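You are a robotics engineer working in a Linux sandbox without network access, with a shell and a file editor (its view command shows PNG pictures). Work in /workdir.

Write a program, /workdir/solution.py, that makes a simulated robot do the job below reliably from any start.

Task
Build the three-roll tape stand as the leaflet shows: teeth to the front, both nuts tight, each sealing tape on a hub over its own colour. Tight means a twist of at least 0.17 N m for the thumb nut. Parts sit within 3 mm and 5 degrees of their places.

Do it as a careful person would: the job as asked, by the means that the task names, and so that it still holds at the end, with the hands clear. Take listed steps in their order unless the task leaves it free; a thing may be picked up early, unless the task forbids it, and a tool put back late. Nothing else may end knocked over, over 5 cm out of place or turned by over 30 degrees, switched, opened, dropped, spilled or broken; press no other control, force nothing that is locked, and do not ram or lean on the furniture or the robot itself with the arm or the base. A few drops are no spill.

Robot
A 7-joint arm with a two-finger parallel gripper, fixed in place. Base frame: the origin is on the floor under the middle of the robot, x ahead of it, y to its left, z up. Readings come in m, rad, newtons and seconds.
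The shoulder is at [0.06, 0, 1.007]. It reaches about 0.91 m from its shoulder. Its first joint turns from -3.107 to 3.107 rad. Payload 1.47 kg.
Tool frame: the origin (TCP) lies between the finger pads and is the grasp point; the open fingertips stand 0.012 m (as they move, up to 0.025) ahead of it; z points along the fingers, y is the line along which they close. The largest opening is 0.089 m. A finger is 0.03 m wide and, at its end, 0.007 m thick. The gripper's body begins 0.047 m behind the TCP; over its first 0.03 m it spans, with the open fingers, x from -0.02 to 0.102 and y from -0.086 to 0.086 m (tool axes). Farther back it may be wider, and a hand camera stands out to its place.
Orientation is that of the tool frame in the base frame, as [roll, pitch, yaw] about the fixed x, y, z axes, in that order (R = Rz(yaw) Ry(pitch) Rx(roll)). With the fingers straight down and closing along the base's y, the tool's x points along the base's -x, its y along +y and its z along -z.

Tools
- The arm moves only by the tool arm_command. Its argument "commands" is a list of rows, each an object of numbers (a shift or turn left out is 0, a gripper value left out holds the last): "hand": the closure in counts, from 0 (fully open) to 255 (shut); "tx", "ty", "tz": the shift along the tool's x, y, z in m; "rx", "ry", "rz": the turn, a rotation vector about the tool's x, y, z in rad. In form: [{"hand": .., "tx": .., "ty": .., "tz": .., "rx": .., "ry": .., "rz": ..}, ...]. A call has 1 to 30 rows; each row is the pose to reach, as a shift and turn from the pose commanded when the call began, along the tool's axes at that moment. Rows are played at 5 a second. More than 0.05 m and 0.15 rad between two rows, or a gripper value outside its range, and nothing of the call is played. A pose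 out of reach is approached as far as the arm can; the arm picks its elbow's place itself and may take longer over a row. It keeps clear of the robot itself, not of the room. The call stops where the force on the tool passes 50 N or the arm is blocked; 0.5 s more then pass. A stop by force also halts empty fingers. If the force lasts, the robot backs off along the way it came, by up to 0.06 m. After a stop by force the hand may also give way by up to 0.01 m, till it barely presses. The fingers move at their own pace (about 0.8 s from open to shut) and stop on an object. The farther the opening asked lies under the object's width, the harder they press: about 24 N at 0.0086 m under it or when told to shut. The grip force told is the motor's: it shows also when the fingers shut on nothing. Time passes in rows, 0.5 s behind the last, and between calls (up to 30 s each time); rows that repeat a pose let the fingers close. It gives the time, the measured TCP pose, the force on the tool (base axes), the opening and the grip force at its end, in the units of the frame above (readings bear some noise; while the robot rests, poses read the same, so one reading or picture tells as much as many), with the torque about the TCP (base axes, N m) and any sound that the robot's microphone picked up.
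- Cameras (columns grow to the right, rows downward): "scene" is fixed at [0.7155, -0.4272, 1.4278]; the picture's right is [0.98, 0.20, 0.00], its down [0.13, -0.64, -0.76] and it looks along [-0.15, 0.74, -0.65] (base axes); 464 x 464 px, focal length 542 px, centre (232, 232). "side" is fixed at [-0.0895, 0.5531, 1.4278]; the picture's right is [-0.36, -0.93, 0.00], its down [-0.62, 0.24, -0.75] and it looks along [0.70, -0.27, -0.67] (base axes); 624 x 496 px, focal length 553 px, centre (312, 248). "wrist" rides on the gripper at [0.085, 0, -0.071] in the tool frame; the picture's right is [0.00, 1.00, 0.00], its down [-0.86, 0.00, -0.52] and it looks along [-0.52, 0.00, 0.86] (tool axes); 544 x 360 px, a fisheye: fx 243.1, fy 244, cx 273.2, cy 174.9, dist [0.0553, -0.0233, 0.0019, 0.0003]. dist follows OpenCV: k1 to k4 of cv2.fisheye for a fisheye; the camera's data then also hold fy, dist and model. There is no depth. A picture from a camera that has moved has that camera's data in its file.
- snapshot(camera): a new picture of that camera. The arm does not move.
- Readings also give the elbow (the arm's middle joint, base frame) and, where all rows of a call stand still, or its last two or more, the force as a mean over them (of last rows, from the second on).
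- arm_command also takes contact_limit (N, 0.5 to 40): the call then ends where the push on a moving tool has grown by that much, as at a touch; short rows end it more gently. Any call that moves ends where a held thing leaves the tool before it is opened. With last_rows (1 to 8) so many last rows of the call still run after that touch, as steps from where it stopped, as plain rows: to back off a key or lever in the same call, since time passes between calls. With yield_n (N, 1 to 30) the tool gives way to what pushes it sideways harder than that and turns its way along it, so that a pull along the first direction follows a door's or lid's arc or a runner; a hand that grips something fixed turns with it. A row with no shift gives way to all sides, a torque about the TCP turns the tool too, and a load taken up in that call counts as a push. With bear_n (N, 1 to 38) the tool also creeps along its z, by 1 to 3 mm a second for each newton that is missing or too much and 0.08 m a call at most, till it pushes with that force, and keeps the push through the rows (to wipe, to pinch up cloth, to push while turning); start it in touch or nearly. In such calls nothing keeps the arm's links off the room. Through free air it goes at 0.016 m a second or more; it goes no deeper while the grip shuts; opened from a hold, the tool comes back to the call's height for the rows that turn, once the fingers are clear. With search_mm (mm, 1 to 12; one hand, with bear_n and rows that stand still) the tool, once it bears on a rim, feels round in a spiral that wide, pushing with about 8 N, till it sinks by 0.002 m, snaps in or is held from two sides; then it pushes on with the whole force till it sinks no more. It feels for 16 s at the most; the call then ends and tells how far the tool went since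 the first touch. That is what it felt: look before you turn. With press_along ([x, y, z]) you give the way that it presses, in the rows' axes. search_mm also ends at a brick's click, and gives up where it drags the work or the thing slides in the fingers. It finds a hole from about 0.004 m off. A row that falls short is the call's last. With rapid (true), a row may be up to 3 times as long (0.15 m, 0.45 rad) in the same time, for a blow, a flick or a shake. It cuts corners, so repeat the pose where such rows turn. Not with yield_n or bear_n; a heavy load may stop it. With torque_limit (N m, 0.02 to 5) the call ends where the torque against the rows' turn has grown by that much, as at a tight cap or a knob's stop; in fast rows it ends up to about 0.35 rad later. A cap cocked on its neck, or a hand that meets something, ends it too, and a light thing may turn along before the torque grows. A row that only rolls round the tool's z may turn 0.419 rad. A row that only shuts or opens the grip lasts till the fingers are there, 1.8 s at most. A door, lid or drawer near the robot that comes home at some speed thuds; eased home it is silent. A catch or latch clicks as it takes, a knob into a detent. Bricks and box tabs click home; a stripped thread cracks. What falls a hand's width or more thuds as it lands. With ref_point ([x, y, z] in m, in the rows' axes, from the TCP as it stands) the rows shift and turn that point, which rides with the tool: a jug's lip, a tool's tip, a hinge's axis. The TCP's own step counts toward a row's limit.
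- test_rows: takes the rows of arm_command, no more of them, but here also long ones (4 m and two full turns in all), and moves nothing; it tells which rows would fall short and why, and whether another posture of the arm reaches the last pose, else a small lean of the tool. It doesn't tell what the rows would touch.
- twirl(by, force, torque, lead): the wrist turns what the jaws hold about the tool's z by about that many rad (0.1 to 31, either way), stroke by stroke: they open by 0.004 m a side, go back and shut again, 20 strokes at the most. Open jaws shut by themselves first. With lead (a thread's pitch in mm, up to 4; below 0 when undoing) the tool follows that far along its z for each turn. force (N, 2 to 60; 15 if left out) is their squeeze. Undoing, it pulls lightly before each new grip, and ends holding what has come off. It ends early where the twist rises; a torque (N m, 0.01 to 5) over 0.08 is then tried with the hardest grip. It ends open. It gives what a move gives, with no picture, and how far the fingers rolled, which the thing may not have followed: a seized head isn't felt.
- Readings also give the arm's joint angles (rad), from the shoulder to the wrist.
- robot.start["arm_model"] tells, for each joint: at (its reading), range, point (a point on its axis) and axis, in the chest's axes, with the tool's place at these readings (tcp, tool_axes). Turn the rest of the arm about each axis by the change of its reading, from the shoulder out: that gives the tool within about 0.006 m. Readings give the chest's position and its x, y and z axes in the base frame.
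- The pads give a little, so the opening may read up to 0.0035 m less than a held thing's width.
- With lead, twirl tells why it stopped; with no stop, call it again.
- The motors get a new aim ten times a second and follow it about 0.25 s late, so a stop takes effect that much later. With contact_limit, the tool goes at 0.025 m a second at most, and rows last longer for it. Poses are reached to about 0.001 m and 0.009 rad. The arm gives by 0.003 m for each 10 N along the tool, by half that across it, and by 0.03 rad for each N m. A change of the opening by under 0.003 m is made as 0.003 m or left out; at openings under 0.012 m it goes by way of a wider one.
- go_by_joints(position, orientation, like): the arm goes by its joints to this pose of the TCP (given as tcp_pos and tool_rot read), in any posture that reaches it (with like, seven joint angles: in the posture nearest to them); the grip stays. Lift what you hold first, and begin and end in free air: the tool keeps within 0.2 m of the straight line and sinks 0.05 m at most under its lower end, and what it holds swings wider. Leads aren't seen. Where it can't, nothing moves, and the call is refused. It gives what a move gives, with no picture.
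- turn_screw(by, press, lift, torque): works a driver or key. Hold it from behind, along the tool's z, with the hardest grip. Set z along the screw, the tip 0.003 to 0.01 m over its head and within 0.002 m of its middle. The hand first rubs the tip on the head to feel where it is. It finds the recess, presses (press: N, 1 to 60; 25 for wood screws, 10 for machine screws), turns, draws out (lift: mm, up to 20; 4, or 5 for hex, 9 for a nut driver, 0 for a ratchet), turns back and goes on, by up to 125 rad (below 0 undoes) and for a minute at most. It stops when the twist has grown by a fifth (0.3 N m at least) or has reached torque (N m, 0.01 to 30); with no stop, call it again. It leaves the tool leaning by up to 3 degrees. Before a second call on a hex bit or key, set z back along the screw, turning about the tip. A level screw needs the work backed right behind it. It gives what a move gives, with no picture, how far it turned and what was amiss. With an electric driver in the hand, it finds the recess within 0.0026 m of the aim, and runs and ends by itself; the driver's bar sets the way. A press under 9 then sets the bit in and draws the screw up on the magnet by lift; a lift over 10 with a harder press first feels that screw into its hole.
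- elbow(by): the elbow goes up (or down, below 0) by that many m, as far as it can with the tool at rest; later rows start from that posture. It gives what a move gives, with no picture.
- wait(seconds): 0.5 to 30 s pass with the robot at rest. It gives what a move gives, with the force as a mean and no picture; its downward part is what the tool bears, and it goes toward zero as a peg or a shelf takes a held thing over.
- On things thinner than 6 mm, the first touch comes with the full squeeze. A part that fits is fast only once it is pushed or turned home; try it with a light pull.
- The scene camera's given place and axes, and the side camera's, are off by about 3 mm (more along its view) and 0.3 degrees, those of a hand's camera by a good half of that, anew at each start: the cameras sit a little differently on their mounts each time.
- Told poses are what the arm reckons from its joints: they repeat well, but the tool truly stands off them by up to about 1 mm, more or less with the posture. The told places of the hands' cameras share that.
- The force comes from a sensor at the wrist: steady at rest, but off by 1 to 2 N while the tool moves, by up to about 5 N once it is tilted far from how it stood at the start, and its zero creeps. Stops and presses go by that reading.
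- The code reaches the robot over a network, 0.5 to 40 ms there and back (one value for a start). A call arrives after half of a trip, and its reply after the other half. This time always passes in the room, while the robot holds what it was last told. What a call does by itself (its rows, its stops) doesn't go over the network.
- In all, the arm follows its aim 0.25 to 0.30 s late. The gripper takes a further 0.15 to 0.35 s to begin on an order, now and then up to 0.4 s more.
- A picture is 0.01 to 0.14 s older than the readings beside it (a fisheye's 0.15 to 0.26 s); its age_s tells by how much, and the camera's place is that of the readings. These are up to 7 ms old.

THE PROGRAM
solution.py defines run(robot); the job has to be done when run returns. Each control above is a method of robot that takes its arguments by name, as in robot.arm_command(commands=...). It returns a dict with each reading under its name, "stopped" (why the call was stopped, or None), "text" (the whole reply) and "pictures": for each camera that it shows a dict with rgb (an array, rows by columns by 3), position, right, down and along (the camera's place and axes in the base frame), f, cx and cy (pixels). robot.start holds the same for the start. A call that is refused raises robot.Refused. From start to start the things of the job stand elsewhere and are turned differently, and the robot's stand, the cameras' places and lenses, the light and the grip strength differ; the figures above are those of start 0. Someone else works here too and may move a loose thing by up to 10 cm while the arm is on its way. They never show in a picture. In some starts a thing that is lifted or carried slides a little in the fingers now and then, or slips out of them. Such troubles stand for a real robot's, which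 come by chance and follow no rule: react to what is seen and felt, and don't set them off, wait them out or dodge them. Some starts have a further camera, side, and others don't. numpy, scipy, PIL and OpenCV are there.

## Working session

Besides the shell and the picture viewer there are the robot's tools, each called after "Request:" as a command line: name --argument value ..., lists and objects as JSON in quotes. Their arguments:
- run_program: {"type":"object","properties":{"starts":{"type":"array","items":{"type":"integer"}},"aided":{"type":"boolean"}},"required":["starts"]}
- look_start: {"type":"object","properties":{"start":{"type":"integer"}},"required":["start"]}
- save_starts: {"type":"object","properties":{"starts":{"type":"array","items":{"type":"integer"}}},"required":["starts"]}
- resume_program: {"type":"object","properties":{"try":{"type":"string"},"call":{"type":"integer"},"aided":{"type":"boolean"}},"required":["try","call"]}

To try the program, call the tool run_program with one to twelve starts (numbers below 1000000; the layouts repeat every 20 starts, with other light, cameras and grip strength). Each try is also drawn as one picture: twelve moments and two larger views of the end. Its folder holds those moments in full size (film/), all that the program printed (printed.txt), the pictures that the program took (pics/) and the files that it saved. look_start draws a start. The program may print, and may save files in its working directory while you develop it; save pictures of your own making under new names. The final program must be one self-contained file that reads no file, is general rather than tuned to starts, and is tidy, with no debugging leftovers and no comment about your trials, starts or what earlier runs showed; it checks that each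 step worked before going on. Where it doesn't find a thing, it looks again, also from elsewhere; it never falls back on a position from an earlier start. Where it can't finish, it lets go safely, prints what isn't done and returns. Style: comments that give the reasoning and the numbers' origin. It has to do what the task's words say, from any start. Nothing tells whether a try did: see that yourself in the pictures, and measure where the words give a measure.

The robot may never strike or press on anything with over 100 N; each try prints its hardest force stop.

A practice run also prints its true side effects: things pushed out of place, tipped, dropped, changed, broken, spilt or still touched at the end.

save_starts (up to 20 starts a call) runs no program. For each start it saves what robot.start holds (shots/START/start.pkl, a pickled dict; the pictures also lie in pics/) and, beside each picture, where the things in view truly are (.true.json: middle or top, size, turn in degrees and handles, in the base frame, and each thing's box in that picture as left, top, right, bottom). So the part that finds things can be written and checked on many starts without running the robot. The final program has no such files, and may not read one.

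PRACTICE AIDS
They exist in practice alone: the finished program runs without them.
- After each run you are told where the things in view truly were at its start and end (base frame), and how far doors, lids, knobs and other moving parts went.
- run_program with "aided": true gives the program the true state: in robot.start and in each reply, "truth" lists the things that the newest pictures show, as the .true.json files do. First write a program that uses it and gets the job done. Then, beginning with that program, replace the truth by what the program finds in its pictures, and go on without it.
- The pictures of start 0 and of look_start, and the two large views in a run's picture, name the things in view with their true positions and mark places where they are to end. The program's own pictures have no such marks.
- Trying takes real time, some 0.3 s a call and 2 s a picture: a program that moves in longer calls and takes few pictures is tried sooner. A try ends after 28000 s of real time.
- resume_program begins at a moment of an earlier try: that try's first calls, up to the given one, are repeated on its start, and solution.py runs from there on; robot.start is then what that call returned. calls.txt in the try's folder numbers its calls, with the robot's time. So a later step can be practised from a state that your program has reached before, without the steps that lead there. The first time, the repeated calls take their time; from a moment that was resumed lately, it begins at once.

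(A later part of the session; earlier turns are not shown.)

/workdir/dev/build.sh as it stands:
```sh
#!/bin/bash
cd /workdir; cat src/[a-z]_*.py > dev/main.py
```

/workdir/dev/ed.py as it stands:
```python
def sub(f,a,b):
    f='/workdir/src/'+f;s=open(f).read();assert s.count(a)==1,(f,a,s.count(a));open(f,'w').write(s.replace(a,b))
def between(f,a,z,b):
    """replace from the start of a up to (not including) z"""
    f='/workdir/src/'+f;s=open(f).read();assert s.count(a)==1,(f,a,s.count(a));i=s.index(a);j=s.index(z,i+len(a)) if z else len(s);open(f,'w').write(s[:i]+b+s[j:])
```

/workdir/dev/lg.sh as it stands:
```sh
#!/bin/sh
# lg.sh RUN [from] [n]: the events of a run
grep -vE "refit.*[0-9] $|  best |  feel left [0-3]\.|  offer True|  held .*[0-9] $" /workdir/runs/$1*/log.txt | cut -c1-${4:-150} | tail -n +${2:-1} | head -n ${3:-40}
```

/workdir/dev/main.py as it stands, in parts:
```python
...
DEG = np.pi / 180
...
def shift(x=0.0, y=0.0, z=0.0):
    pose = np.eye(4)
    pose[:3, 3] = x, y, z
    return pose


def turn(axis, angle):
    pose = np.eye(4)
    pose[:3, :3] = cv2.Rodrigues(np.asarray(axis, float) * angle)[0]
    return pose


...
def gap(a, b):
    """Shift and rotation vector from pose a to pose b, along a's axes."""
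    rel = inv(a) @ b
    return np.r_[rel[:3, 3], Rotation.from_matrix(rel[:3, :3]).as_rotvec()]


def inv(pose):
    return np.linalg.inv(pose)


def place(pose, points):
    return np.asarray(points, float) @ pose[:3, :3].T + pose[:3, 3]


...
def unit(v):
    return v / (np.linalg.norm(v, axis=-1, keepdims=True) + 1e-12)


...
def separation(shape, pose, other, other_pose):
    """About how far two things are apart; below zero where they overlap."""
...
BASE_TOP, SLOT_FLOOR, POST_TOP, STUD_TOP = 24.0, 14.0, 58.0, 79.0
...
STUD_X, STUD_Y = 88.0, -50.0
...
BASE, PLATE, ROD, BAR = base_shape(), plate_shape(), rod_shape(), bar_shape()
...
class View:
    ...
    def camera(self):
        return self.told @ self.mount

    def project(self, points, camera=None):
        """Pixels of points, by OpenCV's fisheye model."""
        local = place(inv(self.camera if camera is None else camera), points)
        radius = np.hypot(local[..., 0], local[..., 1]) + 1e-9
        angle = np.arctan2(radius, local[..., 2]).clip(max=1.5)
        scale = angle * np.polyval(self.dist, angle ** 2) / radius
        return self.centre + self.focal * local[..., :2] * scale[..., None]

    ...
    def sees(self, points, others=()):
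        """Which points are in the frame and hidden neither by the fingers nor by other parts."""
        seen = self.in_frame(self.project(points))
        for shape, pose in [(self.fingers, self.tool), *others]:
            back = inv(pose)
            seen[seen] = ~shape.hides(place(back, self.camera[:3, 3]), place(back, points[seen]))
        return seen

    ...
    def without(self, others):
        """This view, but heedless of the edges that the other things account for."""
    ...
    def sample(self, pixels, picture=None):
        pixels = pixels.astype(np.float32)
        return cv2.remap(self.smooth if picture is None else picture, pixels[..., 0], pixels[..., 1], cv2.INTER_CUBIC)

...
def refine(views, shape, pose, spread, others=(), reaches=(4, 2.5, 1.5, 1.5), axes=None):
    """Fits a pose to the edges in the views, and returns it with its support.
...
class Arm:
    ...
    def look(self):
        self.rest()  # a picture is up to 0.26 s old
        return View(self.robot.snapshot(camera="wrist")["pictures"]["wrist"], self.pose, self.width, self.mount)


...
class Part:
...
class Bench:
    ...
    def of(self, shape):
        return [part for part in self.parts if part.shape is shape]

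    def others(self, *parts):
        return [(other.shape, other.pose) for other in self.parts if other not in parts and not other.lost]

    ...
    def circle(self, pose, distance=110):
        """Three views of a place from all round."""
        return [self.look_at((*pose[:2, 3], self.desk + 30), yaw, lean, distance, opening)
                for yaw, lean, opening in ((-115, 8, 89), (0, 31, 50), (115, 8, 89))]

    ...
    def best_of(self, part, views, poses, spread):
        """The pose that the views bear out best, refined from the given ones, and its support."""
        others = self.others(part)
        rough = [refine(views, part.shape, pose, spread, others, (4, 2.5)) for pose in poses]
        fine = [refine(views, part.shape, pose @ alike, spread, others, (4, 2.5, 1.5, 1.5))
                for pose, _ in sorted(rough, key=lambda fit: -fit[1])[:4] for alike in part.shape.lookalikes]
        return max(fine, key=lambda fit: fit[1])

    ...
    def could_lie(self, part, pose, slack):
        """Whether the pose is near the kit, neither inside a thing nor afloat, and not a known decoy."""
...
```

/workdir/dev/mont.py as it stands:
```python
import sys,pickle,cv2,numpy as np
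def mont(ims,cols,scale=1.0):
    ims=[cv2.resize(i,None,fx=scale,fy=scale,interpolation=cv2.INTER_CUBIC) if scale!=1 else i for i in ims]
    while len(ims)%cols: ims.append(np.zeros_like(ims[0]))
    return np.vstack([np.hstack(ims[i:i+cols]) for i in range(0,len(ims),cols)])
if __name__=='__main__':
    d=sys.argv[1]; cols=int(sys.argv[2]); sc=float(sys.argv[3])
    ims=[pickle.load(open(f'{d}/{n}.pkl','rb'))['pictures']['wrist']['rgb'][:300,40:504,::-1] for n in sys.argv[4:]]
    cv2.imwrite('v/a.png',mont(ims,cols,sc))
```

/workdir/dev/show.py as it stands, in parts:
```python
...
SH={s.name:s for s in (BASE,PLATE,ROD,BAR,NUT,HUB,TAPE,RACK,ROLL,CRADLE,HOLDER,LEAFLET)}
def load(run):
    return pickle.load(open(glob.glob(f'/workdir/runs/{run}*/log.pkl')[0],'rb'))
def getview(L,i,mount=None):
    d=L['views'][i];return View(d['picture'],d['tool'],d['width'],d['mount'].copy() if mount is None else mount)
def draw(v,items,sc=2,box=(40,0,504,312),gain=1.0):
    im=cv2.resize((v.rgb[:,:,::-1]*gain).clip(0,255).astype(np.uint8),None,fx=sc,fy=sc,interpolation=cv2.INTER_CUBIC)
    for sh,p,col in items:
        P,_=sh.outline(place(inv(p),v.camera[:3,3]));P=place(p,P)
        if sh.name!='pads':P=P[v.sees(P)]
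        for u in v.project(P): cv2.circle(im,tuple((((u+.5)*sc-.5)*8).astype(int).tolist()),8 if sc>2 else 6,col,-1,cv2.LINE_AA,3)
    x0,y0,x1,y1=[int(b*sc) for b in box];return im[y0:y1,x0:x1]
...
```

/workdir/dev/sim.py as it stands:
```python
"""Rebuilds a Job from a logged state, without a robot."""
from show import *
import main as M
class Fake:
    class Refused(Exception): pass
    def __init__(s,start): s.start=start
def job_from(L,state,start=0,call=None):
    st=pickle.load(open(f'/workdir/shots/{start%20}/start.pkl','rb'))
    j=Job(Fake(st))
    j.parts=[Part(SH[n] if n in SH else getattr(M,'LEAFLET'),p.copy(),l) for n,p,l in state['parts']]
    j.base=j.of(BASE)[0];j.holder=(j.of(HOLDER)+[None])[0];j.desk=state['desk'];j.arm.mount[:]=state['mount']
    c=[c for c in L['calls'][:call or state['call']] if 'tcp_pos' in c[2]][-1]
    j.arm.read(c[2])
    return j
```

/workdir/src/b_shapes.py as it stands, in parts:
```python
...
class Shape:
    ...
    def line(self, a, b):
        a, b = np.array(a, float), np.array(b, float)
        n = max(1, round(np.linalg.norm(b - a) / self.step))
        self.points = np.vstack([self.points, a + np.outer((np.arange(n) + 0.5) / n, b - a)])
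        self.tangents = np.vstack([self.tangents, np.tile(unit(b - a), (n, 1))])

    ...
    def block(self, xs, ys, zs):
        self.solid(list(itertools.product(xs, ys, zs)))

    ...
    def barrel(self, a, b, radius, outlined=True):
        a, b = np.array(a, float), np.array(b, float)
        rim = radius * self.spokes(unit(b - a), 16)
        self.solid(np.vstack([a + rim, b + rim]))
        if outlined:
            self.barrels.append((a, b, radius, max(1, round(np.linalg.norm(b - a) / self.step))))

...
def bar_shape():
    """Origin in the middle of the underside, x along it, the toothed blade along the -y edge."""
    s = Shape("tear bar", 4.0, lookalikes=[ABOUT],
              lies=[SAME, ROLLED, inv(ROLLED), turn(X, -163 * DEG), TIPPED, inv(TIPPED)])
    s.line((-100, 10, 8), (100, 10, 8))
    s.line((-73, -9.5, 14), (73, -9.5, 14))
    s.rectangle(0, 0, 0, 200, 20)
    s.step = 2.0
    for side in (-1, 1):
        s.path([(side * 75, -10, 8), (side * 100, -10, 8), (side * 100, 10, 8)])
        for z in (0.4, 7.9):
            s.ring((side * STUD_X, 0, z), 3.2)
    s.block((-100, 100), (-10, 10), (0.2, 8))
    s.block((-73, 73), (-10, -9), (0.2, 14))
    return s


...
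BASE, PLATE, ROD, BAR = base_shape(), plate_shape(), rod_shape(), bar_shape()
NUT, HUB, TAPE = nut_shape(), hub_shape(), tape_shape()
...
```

```bash
cd /workdir/runs && ../dev/lg.sh 020_start33 22 34; echo; ../dev/lg.sh 020_start23 7 60 | grep -vE "ADVANCE.*\[\]$|choose (cheek|roll hub)"
```

```text
[218 v38 198s] ADVANCE ['fitting a cheek plate'] []
[219 v38 199s] choose cheek plate ('cost 0.0 w12 lean 0/0 room 20.1', [544.0, 366.0, 744.0], [0.0, 0.0, 1.0])
[251 v44 216s] ADVANCE ['fitting a guide rod'] []
[252 v44 217s] choose guide rod ('cost 0.6 w8 lean 45/45 room 6.2', [564.0, 303.0, 782.0], [-1.0, -0.0, -0.0])
[285 v50 235s] ADVANCE ['fitting a guide rod'] ['guide rod']
[300 v53 253s] spy 7 guide rod [564. 304. 782.] 0.39 err [ 0. -1.  0.] tilt 9
[300 v53 254s] choose tear bar ('cost 0.6 w20 lean 0/0 room 12.2', [592.0, 302.0, 788.0], [0.0, 0.0, 1.0])
[333 v59 272s] ADVANCE ['fitting a thumb nut'] []
[334 v59 273s] choose thumb nut ('cost 0.0 w24 lean 0/0 room 3.4', [590.0, 214.0, 808.0], [0.0, 0.0, 1.0])
[368 v65 291s] ADVANCE ['fitting a thumb nut'] ['thumb nut']
[381 v68 298s] spy 8 thumb nut [434. 228. 737.] 0.64 err [ 0. -0. -0.] tilt 0
[397 v71 307s] spy 9 thumb nut [435. 228. 736.] 0.65 err [ 1.  0. -1.] tilt 0
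[397 v71 307s] choose thumb nut None
[397 v71 309s] choose thumb nut ('cost 0.7 w24 lean 0/0 room 1.4', [393.0, 380.0, 737.0], [0.0, 0.0, 1.0])
[422 v75 321s] ADVANCE ['fitting a thumb nut'] ['thumb nut']
[436 v78 330s] spy 10 thumb nut [393. 380. 737.] 0.73 err [ 1.  0. -0.] tilt 0
[436 v78 331s] choose thumb nut ('cost 0.0 w24 lean 0/0 room 2.9', [590.0, 214.0, 808.0], [0.0, 0.0, 1.0])
[462 v83 346s]   feel left 15.7 calls 2 [-0.2 -0.7  0.2]
[464 v83 360s]   offer False [  4.4  -0.7  14.2   4.9   3.9 -12. ]
[477 v85 368s]   feel left 15.6 calls 2 [-0.2  0.   0.6]
[479 v85 381s]   offer False [ 2.3  3.4 14.  -0.5  5.5 -8.2]
[492 v87 388s]   feel left 15.3 calls 2 [-0.3  0.3  0.9]
[494 v87 399s]   offer False [  1.    3.1  13.9  -2.3   3.1 -13.2]
[507 v89 406s]   feel left 14.9 calls 2 [-0.9 -0.4  0.4]
[509 v89 418s]   offer False [  1.5   3.4  13.5   0.9   5.1 -16.2]
Trying again: the thumb nut doesn't go in
[509 v89 418s] ADVANCE ['fitting a thumb nut'] []
[535 v93 433s] spy 11 thumb nut [394. 380. 736.] 0.72 err [ 1.  0. -1.] tilt 0
[535 v93 433s] choose thumb nut ('cost 0.0 w24 lean 0/0 room 2.4', [590.0, 214.0, 808.0], [0.0, 0.0, 1.0])
[561 v98 446s]   feel left 15.2 calls 2 [-0.2 -0.4  0.1]
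[563 v98 461s]   offer False [  4.1  -1.1  13.4   1.2  -3.2 -13.3]
[576 v100 468s]   feel left 14.9 calls 2 [-0.3  0.3  0.7]
[578 v100 481s]   offer False [  0.3   3.2  13.4   5.5   7.4 -15.2]
[591 v102 488s]   feel left 14.9 calls 2 [0.  0.  0.7]

[212 v38 201s] choose guide rod ('cost 0.6 w8 lean 43/45 room 5.0', [499.0, -181.0, 781.0], [-1.0, 0.0, 0.0])
[246 v44 221s] ADVANCE ['fitting a guide rod'] ['guide rod']
[264 v47 236s] spy 6 guide rod [ 498. -180.  782.] 0.43 err [-0. -0. -0.] tilt 27
[264 v47 236s] choose tear bar ('cost 0.6 w20 lean 0/0 room 12.7', [491.0, -208.0, 787.0], [0.0, 0.0, 1.0])
[298 v53 258s] choose thumb nut ('cost 0.0 w24 lean 0/0 room 3.2', [407.0, -185.0, 807.0], [0.0, 0.0, 1.0])
[351 v61 353s]   tight True [(18.5, None), (15.708, None), (3.892, 'the twist at the wrist rose to the torque asked for')] [0.17, 0.23, 0.22, 0.19, 0.
[352 v61 354s] choose thumb nut ('cost 0.0 w24 lean 0/0 room 3.1', [576.0, -231.0, 807.0], [0.0, 0.0, 1.0])
[401 v69 430s]   tight True [(19.199, None), (15.708, None), (2.304, 'the twist at the wrist rose to the torque asked for')] [0.25, 0.29]
[430 v74 446s]   feel left 13.8 calls 2 [-0.9  0.3  0.7]
[436 v75 448s] choose tape on its hub ('cost 0.6 w58 lean 60/-30 room 0.5', [469.0, -125.0, 789.0], [-1.0, 0.0, 0.0])
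[466 v80 466s]   feel left 9.2 calls 2 [-1.8  0.4 -0.2]
[501 v86 485s]   feel left 13.8 calls 2 [-1.2  0.5  0.5]
[507 v87 489s] choose tape on its hub ('cost 0.0 w58 lean 60/-30 room 3.5', [511.0, -136.0, 789.0], [-1.0, 0.0, 0.0])
REFUSED go_by_joints it found no way there; nothing moved {'position': [0.5106383318656291, -0.23332550887790768, 0.8855657996169487], 'like': [-0.565
[574 v98 525s]   feel left 14.0 calls 2 [-1.1  1.   0.4]
[580 v99 528s] choose tape on its hub ('cost 0.0 w58 lean 60/-30 room 2.7', [551.0, -147.0, 789.0], [-1.0, 0.0, 0.0])
The tape stand is built.
```

```bash
cd /workdir/dev && cat > crop.py <<'E'
"""crop.py RUN cols px  view:x,y,z:halfmm ... : crops round a point with the fits of that view"""
from show import *
L=load(sys.argv[1]);ims=[];px=int(sys.argv[3])
for a in sys.argv[4:]:
    vs,p,h=a.split(':');p=np.array(eval(p),float)
    for i in eval(f'[{vs}]'):
        F=[f for f in L['fits'] if i in f['views'] and f['shape']!='base'];v=getview(L,i,L['views'][-1]['mount'])
        F=[f for f in F if np.linalg.norm(f['after'][:3,3]-p)<float(h)*1.5][-1:]
        u=v.project(p[None])[0];r=float(h)*v.focal[0]/np.linalg.norm(p-v.camera[:3,3]);sc=px/2/r
        im=draw(v,[(SH[f['shape']],f['after'],(0,255,0)) for f in F],sc,(0,0,544,360),1.0)
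        im=cv2.getRectSubPix(im,(px,px),tuple(u*sc));cv2.putText(im,f"{i} "+''.join('%.2f'%f['support'] for f in F),(4,16),0,.55,(0,255,255),2);ims.append(im)
cv2.imwrite(f'/workdir/v/{os.environ.get("O","a")}.png',mont(ims,int(sys.argv[2])))
E
sed -i '2s/.*/import pickle,sys,glob,os/' show.py
O=a python3 crop.py 020_start33 6 300 65,66,67,68:590,215,808:35 ; O=b python3 crop.py 020_start24 6 300 31,32,33:407,628,757:100 36:82,550,803:120 39:191,403,797:120 51:220,850,732:120; O=c python3 crop.py 020_start28 6 300 79,80,82,83,84,85:668,270,790:110; python3 -c "
import cv2,numpy as np
I=[cv2.imread(f'../v/{k}.png') for k in 'abc'];w=max(i.shape[1] for i in I)
cv2.imwrite('../v/a.png',np.vstack([cv2.copyMakeBorder(i,0,0,0,w-i.shape[1],0) for i in I]))"; grep -E " v(65|68) " ../runs/020_start33/log.txt | cut -c1-170;  grep -E " v(82|85) " ../runs/020_start28/log.txt | cut -c1-170
```

```text
[368 v65 290s]   refit base [-0.2  0.2 -0.5 -0.  -0.  -0.5] 0.67 
[368 v65 291s]   best thumb nut [590. 215. 809.] up [-0.02, 0.0, 1.0] d [ 1.   0.1  1.9  3.4 21.9 -0. ] 0.78 err [1. 1. 1.] tilt 0
[368 v65 291s] ADVANCE ['fitting a thumb nut'] ['thumb nut']
[381 v68 297s]   refit base [ 0.2 -0.1  0.1 -0.  -0.  -0.8] 0.68 
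[381 v68 298s]   best thumb nut [434. 228. 737.] up [-0.04, 0.02, 1.0] d  0.64 err [ 0. -0. -0.] tilt 0
[381 v68 298s] spy 8 thumb nut [434. 228. 737.] 0.64 err [ 0. -0. -0.] tilt 0
[454 v82 459s]   refit base [ 0.   0.5 -0.1 -0.  -0.   4.6] 0.46 
[454 v82 459s]   best tear bar [668. 270. 787.] up [0.01, 0.06, 1.0] d [    0.7    -1.4    -1.    -14.8   -92.3 -3139. ] 0.61 err [ 1.  1. -2.] tilt 0
[454 v82 459s] ADVANCE ['fitting a tear bar'] ['tear bar']
[470 v85 466s]   refit base [-0.1  0.2 -1.   0.  -0.  -0.3] 0.44 
[470 v85 470s]   best tear bar [668. 270. 788.] up [0.01, 0.07, 1.0] d [  0.2  -0.6   0.5  71.8 -10.5   1.1] 0.41 err [ 1.  1. -1.] tilt 0
[470 v85 529s]   best tear bar [668. 270. 788.] up [0.01, 0.07, 1.0] d [  0.2  -0.6   0.5  71.8 -10.5   1.1] 0.41 err [ 1.  1. -1.] tilt 0
[470 v85 529s] spy 15 tear bar [668. 270. 788.] 0.41 err [ 1.  1. -1.] tilt 0
[470 v85 529s] choose tear bar ('cost 0.0 w20 lean 25/25 room 2.8', [667.0, 269.0, 787.0], [-0.0, -0.0, 1.0])
```

View /workdir/v/a.png

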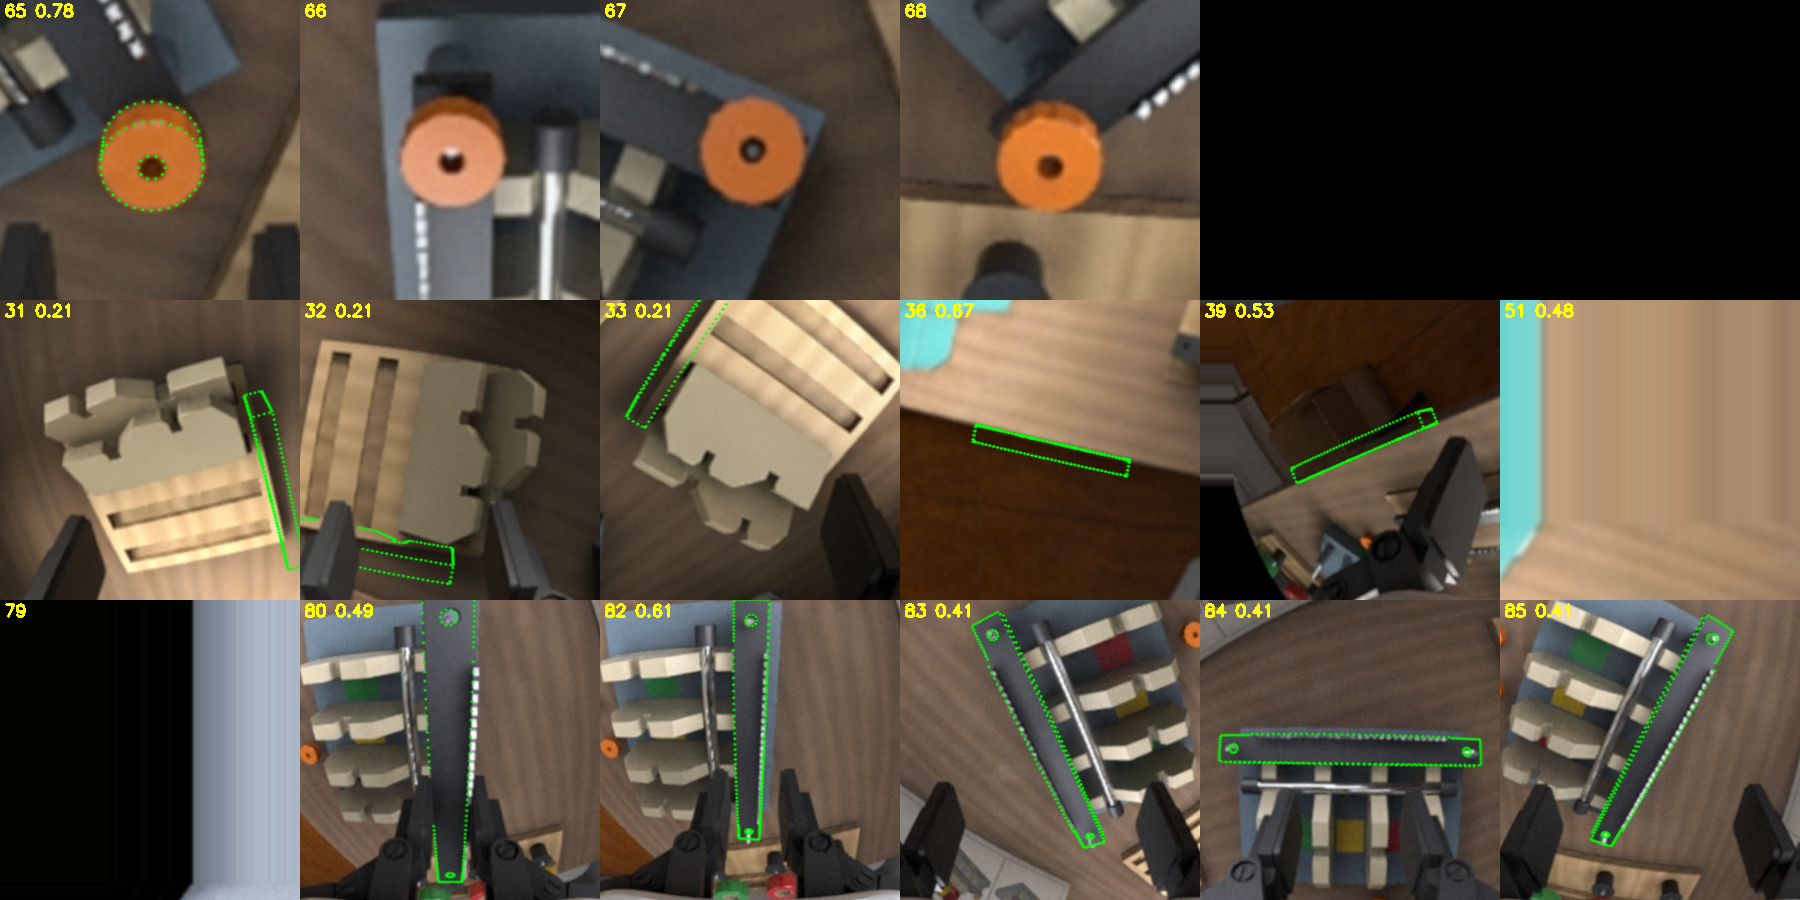

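```bash
cd /workdir/dev && nproc && python3 - <<'E'
from sim import *
L=load('020_start23');S=L['states'][6];print([ (n,l) for n,p,l in S['parts']][:0])
mount=S['mount'];snaps=[i for i,c in enumerate(L['calls']) if c[0]=='snapshot']
base=[p for n,p,l in L['states'][-1]['parts'] if n=='base'][0];B=base@shift(0,STUD_Y,POST_TOP)
rows=[]
C=[]
for i in range(53,len(L['views'])):
    v=getview(L,i,mount);e=place(inv(B),v.camera[:3,3])
    if abs(e[0])<90 and np.linalg.norm(e)<260 and v.sees(place(B,[(60,0,8),(75,-10,8)])).all(): C.append((np.degrees(np.arctan2(e[1],e[2])),i,e))
C.sort(key=lambda c:c[0]);print([(round(a),i) for a,i,e in C])
ims=[]
for a,i,e in [C[k] for k in np.linspace(0,len(C)-1,6).astype(int)]:
    v=getview(L,i,mount);c=np.array([60,0,8.]);ray=unit(c-e);ey=unit(np.cross(X,ray))
    xs,ys=np.meshgrid(np.arange(-25,45,.12),np.arange(22,-22,-.12))
    im=(v.sample(v.project(place(B,c+xs[...,None]*X+ys[...,None]*ey)),v.rgb)[:,:,::-1]*1.6).clip(0,255).astype(np.uint8).copy()
    n=np.cross(X,ey)
    for y,z,col in ((10,8,(0,255,0)),(10,0,(0,255,0)),(-10,8,(255,255,0)),(-10,0,(255,255,0)),(-9.5,14,(255,0,255))):
        for x in range(40,101,5):
            q=np.array([x,y,z]);q=e+(q-e)*((c-e)@n)/((q-e)@n)-c
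            cv2.circle(im,(int((q[0]+25)/.12),int((22-q@ey)/.12)),1,col,-1)
    cv2.putText(im,f'{i} {a:.0f}deg',(3,14),0,.5,(255,255,255));ims.append(im)
cv2.imwrite('../v/a.png',mont(ims,3))
E
```

```text
2
[]
[(-61, 89), (-36, 83), (-30, 72), (-29, 82), (-26, 61), (-24, 84), (-13, 69), (-3, 106), (-1, 53), (13, 107), (30, 108)]
```

View /workdir/v/a.png

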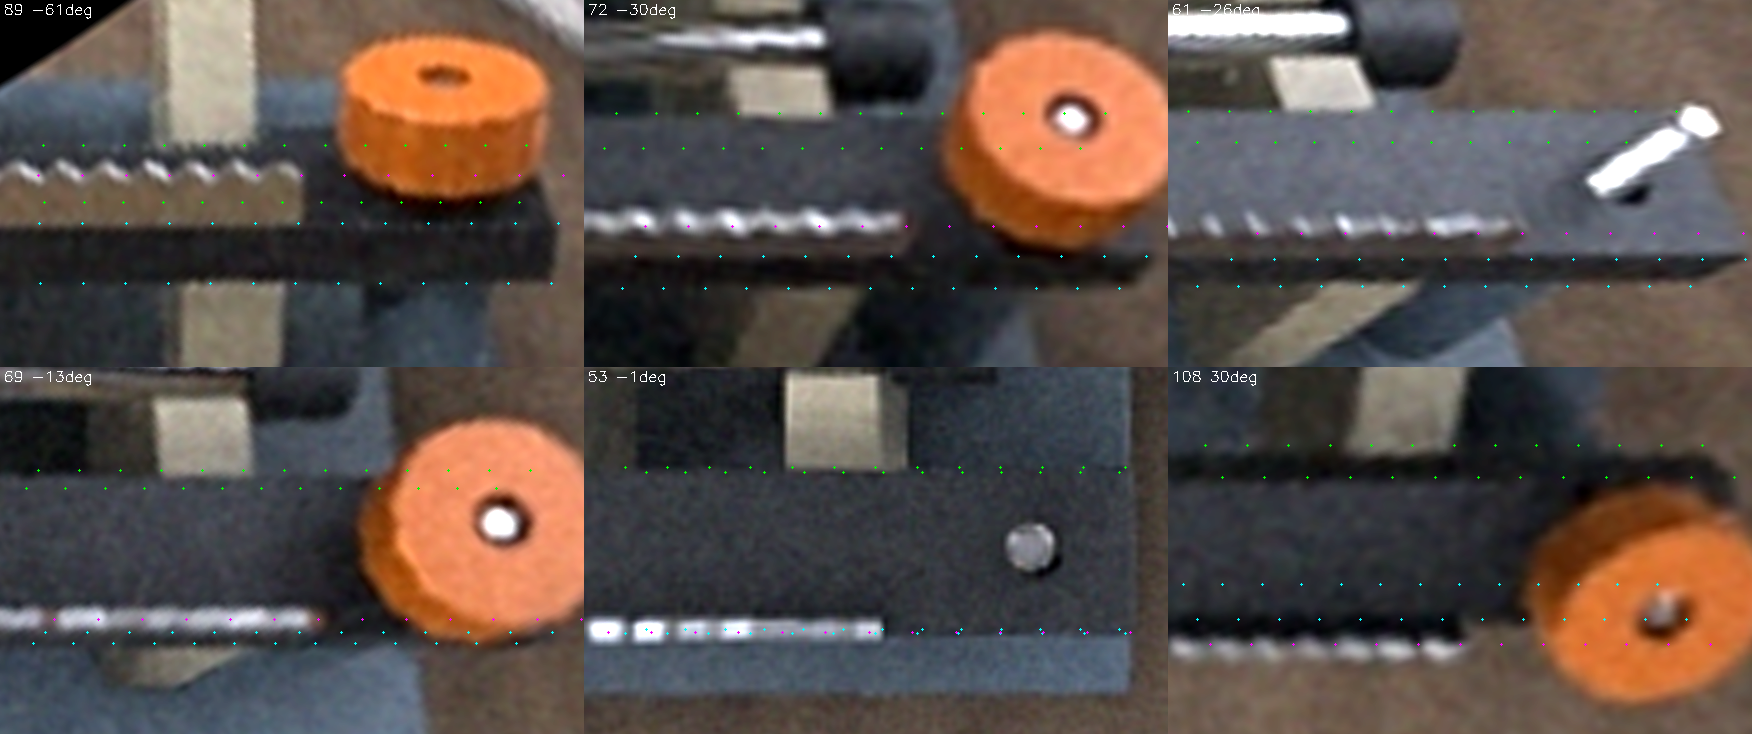

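```bash
cd /workdir/dev && python3 - <<'E'
from ed import *
sub('b_shapes.py','''    s.line((-73, -9.5, 14), (73, -9.5, 14))
''','''    s.barrel((-72, -9.1, 14.3), (72, -9.1, 14.3), 1.2)  # the teeth shine as a ridge
''')
sub('b_shapes.py','s.block((-73, 73), (-10, -9), (0.2, 14))','s.block((-72, 72), (-10, -8.5), (0.2, 13.5))')
sub('b_shapes.py','(side * 75, -10, 8)','(side * 73, -10, 8)')
E
sh build.sh; cat > t8.py <<'E'
from sim import *
def colour_of(part,views,others):
    sh=part.shape;mid=sh.points.mean(0);P=place(part.pose,mid+0.7*(sh.points-mid))
    C=[v.sample(v.project(P[s])[None])[0] for v in views for s in [v.sees(P,others)] if s.any()]
    return np.vstack(C)
def likeness(v,ref):
    im=cv2.GaussianBlur(v.smooth,(0,0),1.0)
    tone=np.log(im+15);tone-=tone.mean(2,keepdims=True)
    r=np.log(ref+15);r-=r.mean()
    k=(tone@r/(r@r+1e-9)).clip(np.where(im.mean(2)>1.3*ref.mean(),0.15,0.6),1.5)
    miss=np.linalg.norm(tone-k[...,None]*r,axis=2)
    return (miss<0.07+0.15*np.linalg.norm(r))|(im.max(2)>245)
if __name__=='__main__':
  rows=[]
  for run,vs in (('020_start24',(32,36)),('020_start33',(67,1)),('020_start28',(83,47))):
    L=load(run);j=job_from(L,L['states'][0],0);V=[getview(L,i,j.arm.mount) for i in range(3,15)]
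    refs=[]
    for sh in (PLATE,BAR,NUT,TAPE):
        p=j.of(sh)[0];C=colour_of(p,V,j.others(p));refs.append(np.median(C,0));print(run,sh.name,len(C),refs[-1],np.percentile(C,[15,85],0).round().tolist())
    for i in vs:
        v=getview(L,i);rows.append(cv2.resize(v.rgb[:312,:,::-1],None,fx=.65,fy=.65))
        for ref in refs:
            im=v.rgb[:,:,::-1].copy();im[~likeness(v,ref)]=(255,0,255);rows.append(cv2.resize(im[:312],None,fx=.65,fy=.65))
  cv2.imwrite('../v/a.png',mont(rows,5))
E
python3 t8.py
```

```text
020_start24 cheek plate 1768 [158.02 143.26 113.15] [[99.0, 87.0, 66.0], [240.0, 241.0, 227.0]]
020_start24 tear bar 1504 [55.19 55.64 55.51] [[41.0, 41.0, 41.0], [73.0, 72.0, 71.0]]
020_start24 thumb nut 460 [181.03  96.63  35.2 ] [[122.0, 60.0, 16.0], [204.0, 111.0, 46.0]]
020_start24 sealing tape 390 [45.19 97.23 52.18] [[26.0, 27.0, 16.0], [101.0, 132.0, 102.0]]
020_start33 cheek plate 1654 [153.1  144.01 117.5 ] [[89.0, 79.0, 61.0], [237.0, 234.0, 216.0]]
020_start33 tear bar 1305 [78.98 82.09 83.33] [[63.0, 65.0, 66.0], [126.0, 125.0, 125.0]]
020_start33 thumb nut 506 [192.12 107.97  48.14] [[129.0, 64.0, 19.0], [236.0, 151.0, 78.0]]
020_start33 sealing tape 514 [ 54.83 115.68  67.04] [[36.0, 57.0, 33.0], [110.0, 162.0, 117.0]]
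020_start28 cheek plate 1435 [143.65 130.7  110.43] [[85.0, 74.0, 58.0], [237.0, 228.0, 212.0]]
020_start28 tear bar 1466 [66.2  67.2  70.74] [[56.0, 56.0, 59.0], [82.0, 83.0, 88.0]]
020_start28 thumb nut 552 [226.44 128.82  49.84] [[151.0, 75.0, 24.0], [253.0, 149.0, 67.0]]
020_start28 sealing tape 584 [ 50.93 114.49  67.49] [[42.0, 66.0, 41.0], [95.0, 136.0, 83.0]]
```

View /workdir/v/a.png

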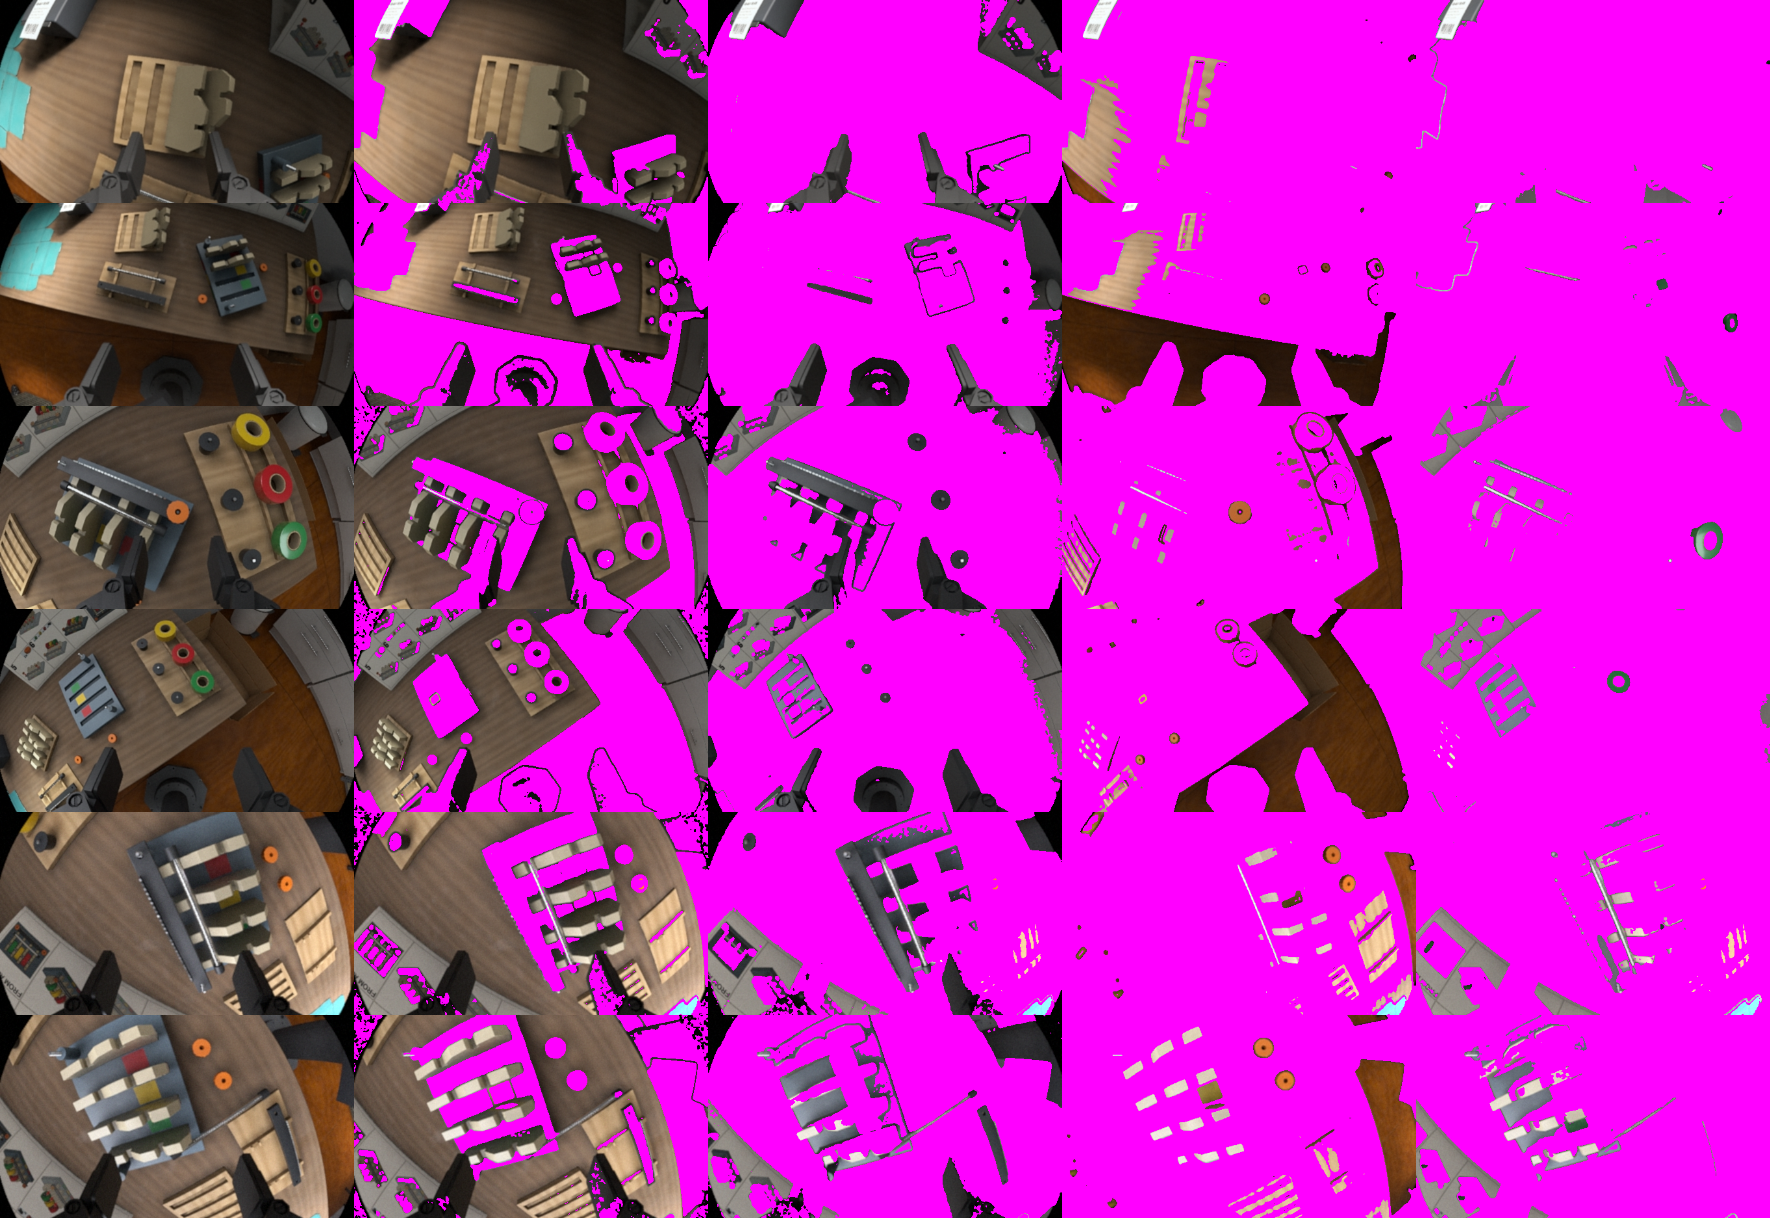

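```bash
cd /workdir/dev && cat >> sim.py <<'E'
def spy_case(L,k,start=0):
    c=L['spies'][k];j=job_from(L,c,start);part=j.parts[c['index']] if c['index'] is not None else Part(SH[c['shape']],c['pose'])
    part.pose=c['pose'];V=[getview(L,i,j.arm.mount) for i in c['views']]
    return j,part,V,c
E
python3 - <<'E'
from sim import *
import time
L=load('020_start33');j,part,V,c=spy_case(L,8)
print(part.pose[:3,3],[j.could_lie(part,part.pose,s) for s in (8,4)],[(s.name,round(separation(part.shape,part.pose,s,at),1)) for s,at in j.others(part) if s in (BASE,BAR)])
W=[v.without(j.others(part)) for v in V]
for U in (V,W): print(j.best_of(part,U,[part.pose],(4,4,4,.1,.1,.1))[1], [refine([u],NUT,part.pose,(2,2,2,.1,.1,.1),j.others(part))[1] for u in U])
L=load('020_start24');j,part,V,c=spy_case(L,6)
T=[t for t in [k for k in L['calls'] if k[0]=='snapshot'][33][2]['truth'] if 'cheek' in t['name']];print(T)
nb=j.of(PLATE)[3];print(nb.pose[:3,3]);p,q=j.best_of(nb,V,[nb.pose@turn(X,0)@turn(Y,a*DEG) for a in (-20,-10,0,10,20)],(3,3,3,.1,.1,.1));print(gap(nb.pose,p),q,j.best_of(nb,V,[nb.pose],(1,1,1,0,0,.01))[1])
E
```

```text
[589.95 214.43 807.42] [True, True] [('base', np.float64(-4.1)), ('tear bar', np.float64(4.9))]
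0.6825554313107257 [np.float64(0.7618321501700425), np.float64(0.8106215877167198), np.float64(0.7551493545186541)]
0.49412749340191614 [np.float64(0.630438577578664), np.float64(0.4766508184206115), np.float64(0.5831425740411268)]
[{'name': 'cheek plate', 'centre': [0.536, 0.448, 0.772], 'size': [0.012, 0.12, 0.056], 'yaw': -108.0, 'tilt': 0, 'foot_top_z': [0.744, 0.8]}, {'name': 'cheek plate', 'centre': [0.523, 0.408, 0.772], 'size': [0.012, 0.12, 0.056], 'yaw': -107.0, 'tilt': 0, 'foot_top_z': [0.744, 0.8]}, {'name': 'cheek plate', 'centre': [0.407, 0.628, 0.757], 'size': [0.012, 0.12, 0.056], 'yaw': 143.0, 'tilt': 60, 'foot_top_z': [0.737, 0.776]}, {'name': 'cheek plate', 'centre': [0.431, 0.608, 0.762], 'size': [0.012, 0.12, 0.056], 'yaw': -37.0, 'tilt': 36, 'foot_top_z': [0.735, 0.788]}, {'name': 'cheek holder', 'centre': [0.378, 0.648, 0.737], 'size': [0.144, 0.14, 0.014], 'yaw': -37.0, 'tilt': 0, 'foot_top_z': [0.73, 0.744]}]
[420.51 615.54 735.11]
[-1.29  0.72  1.21  0.01  0.36 -0.01] 0.23055667847275282 0.14713492335208875
```

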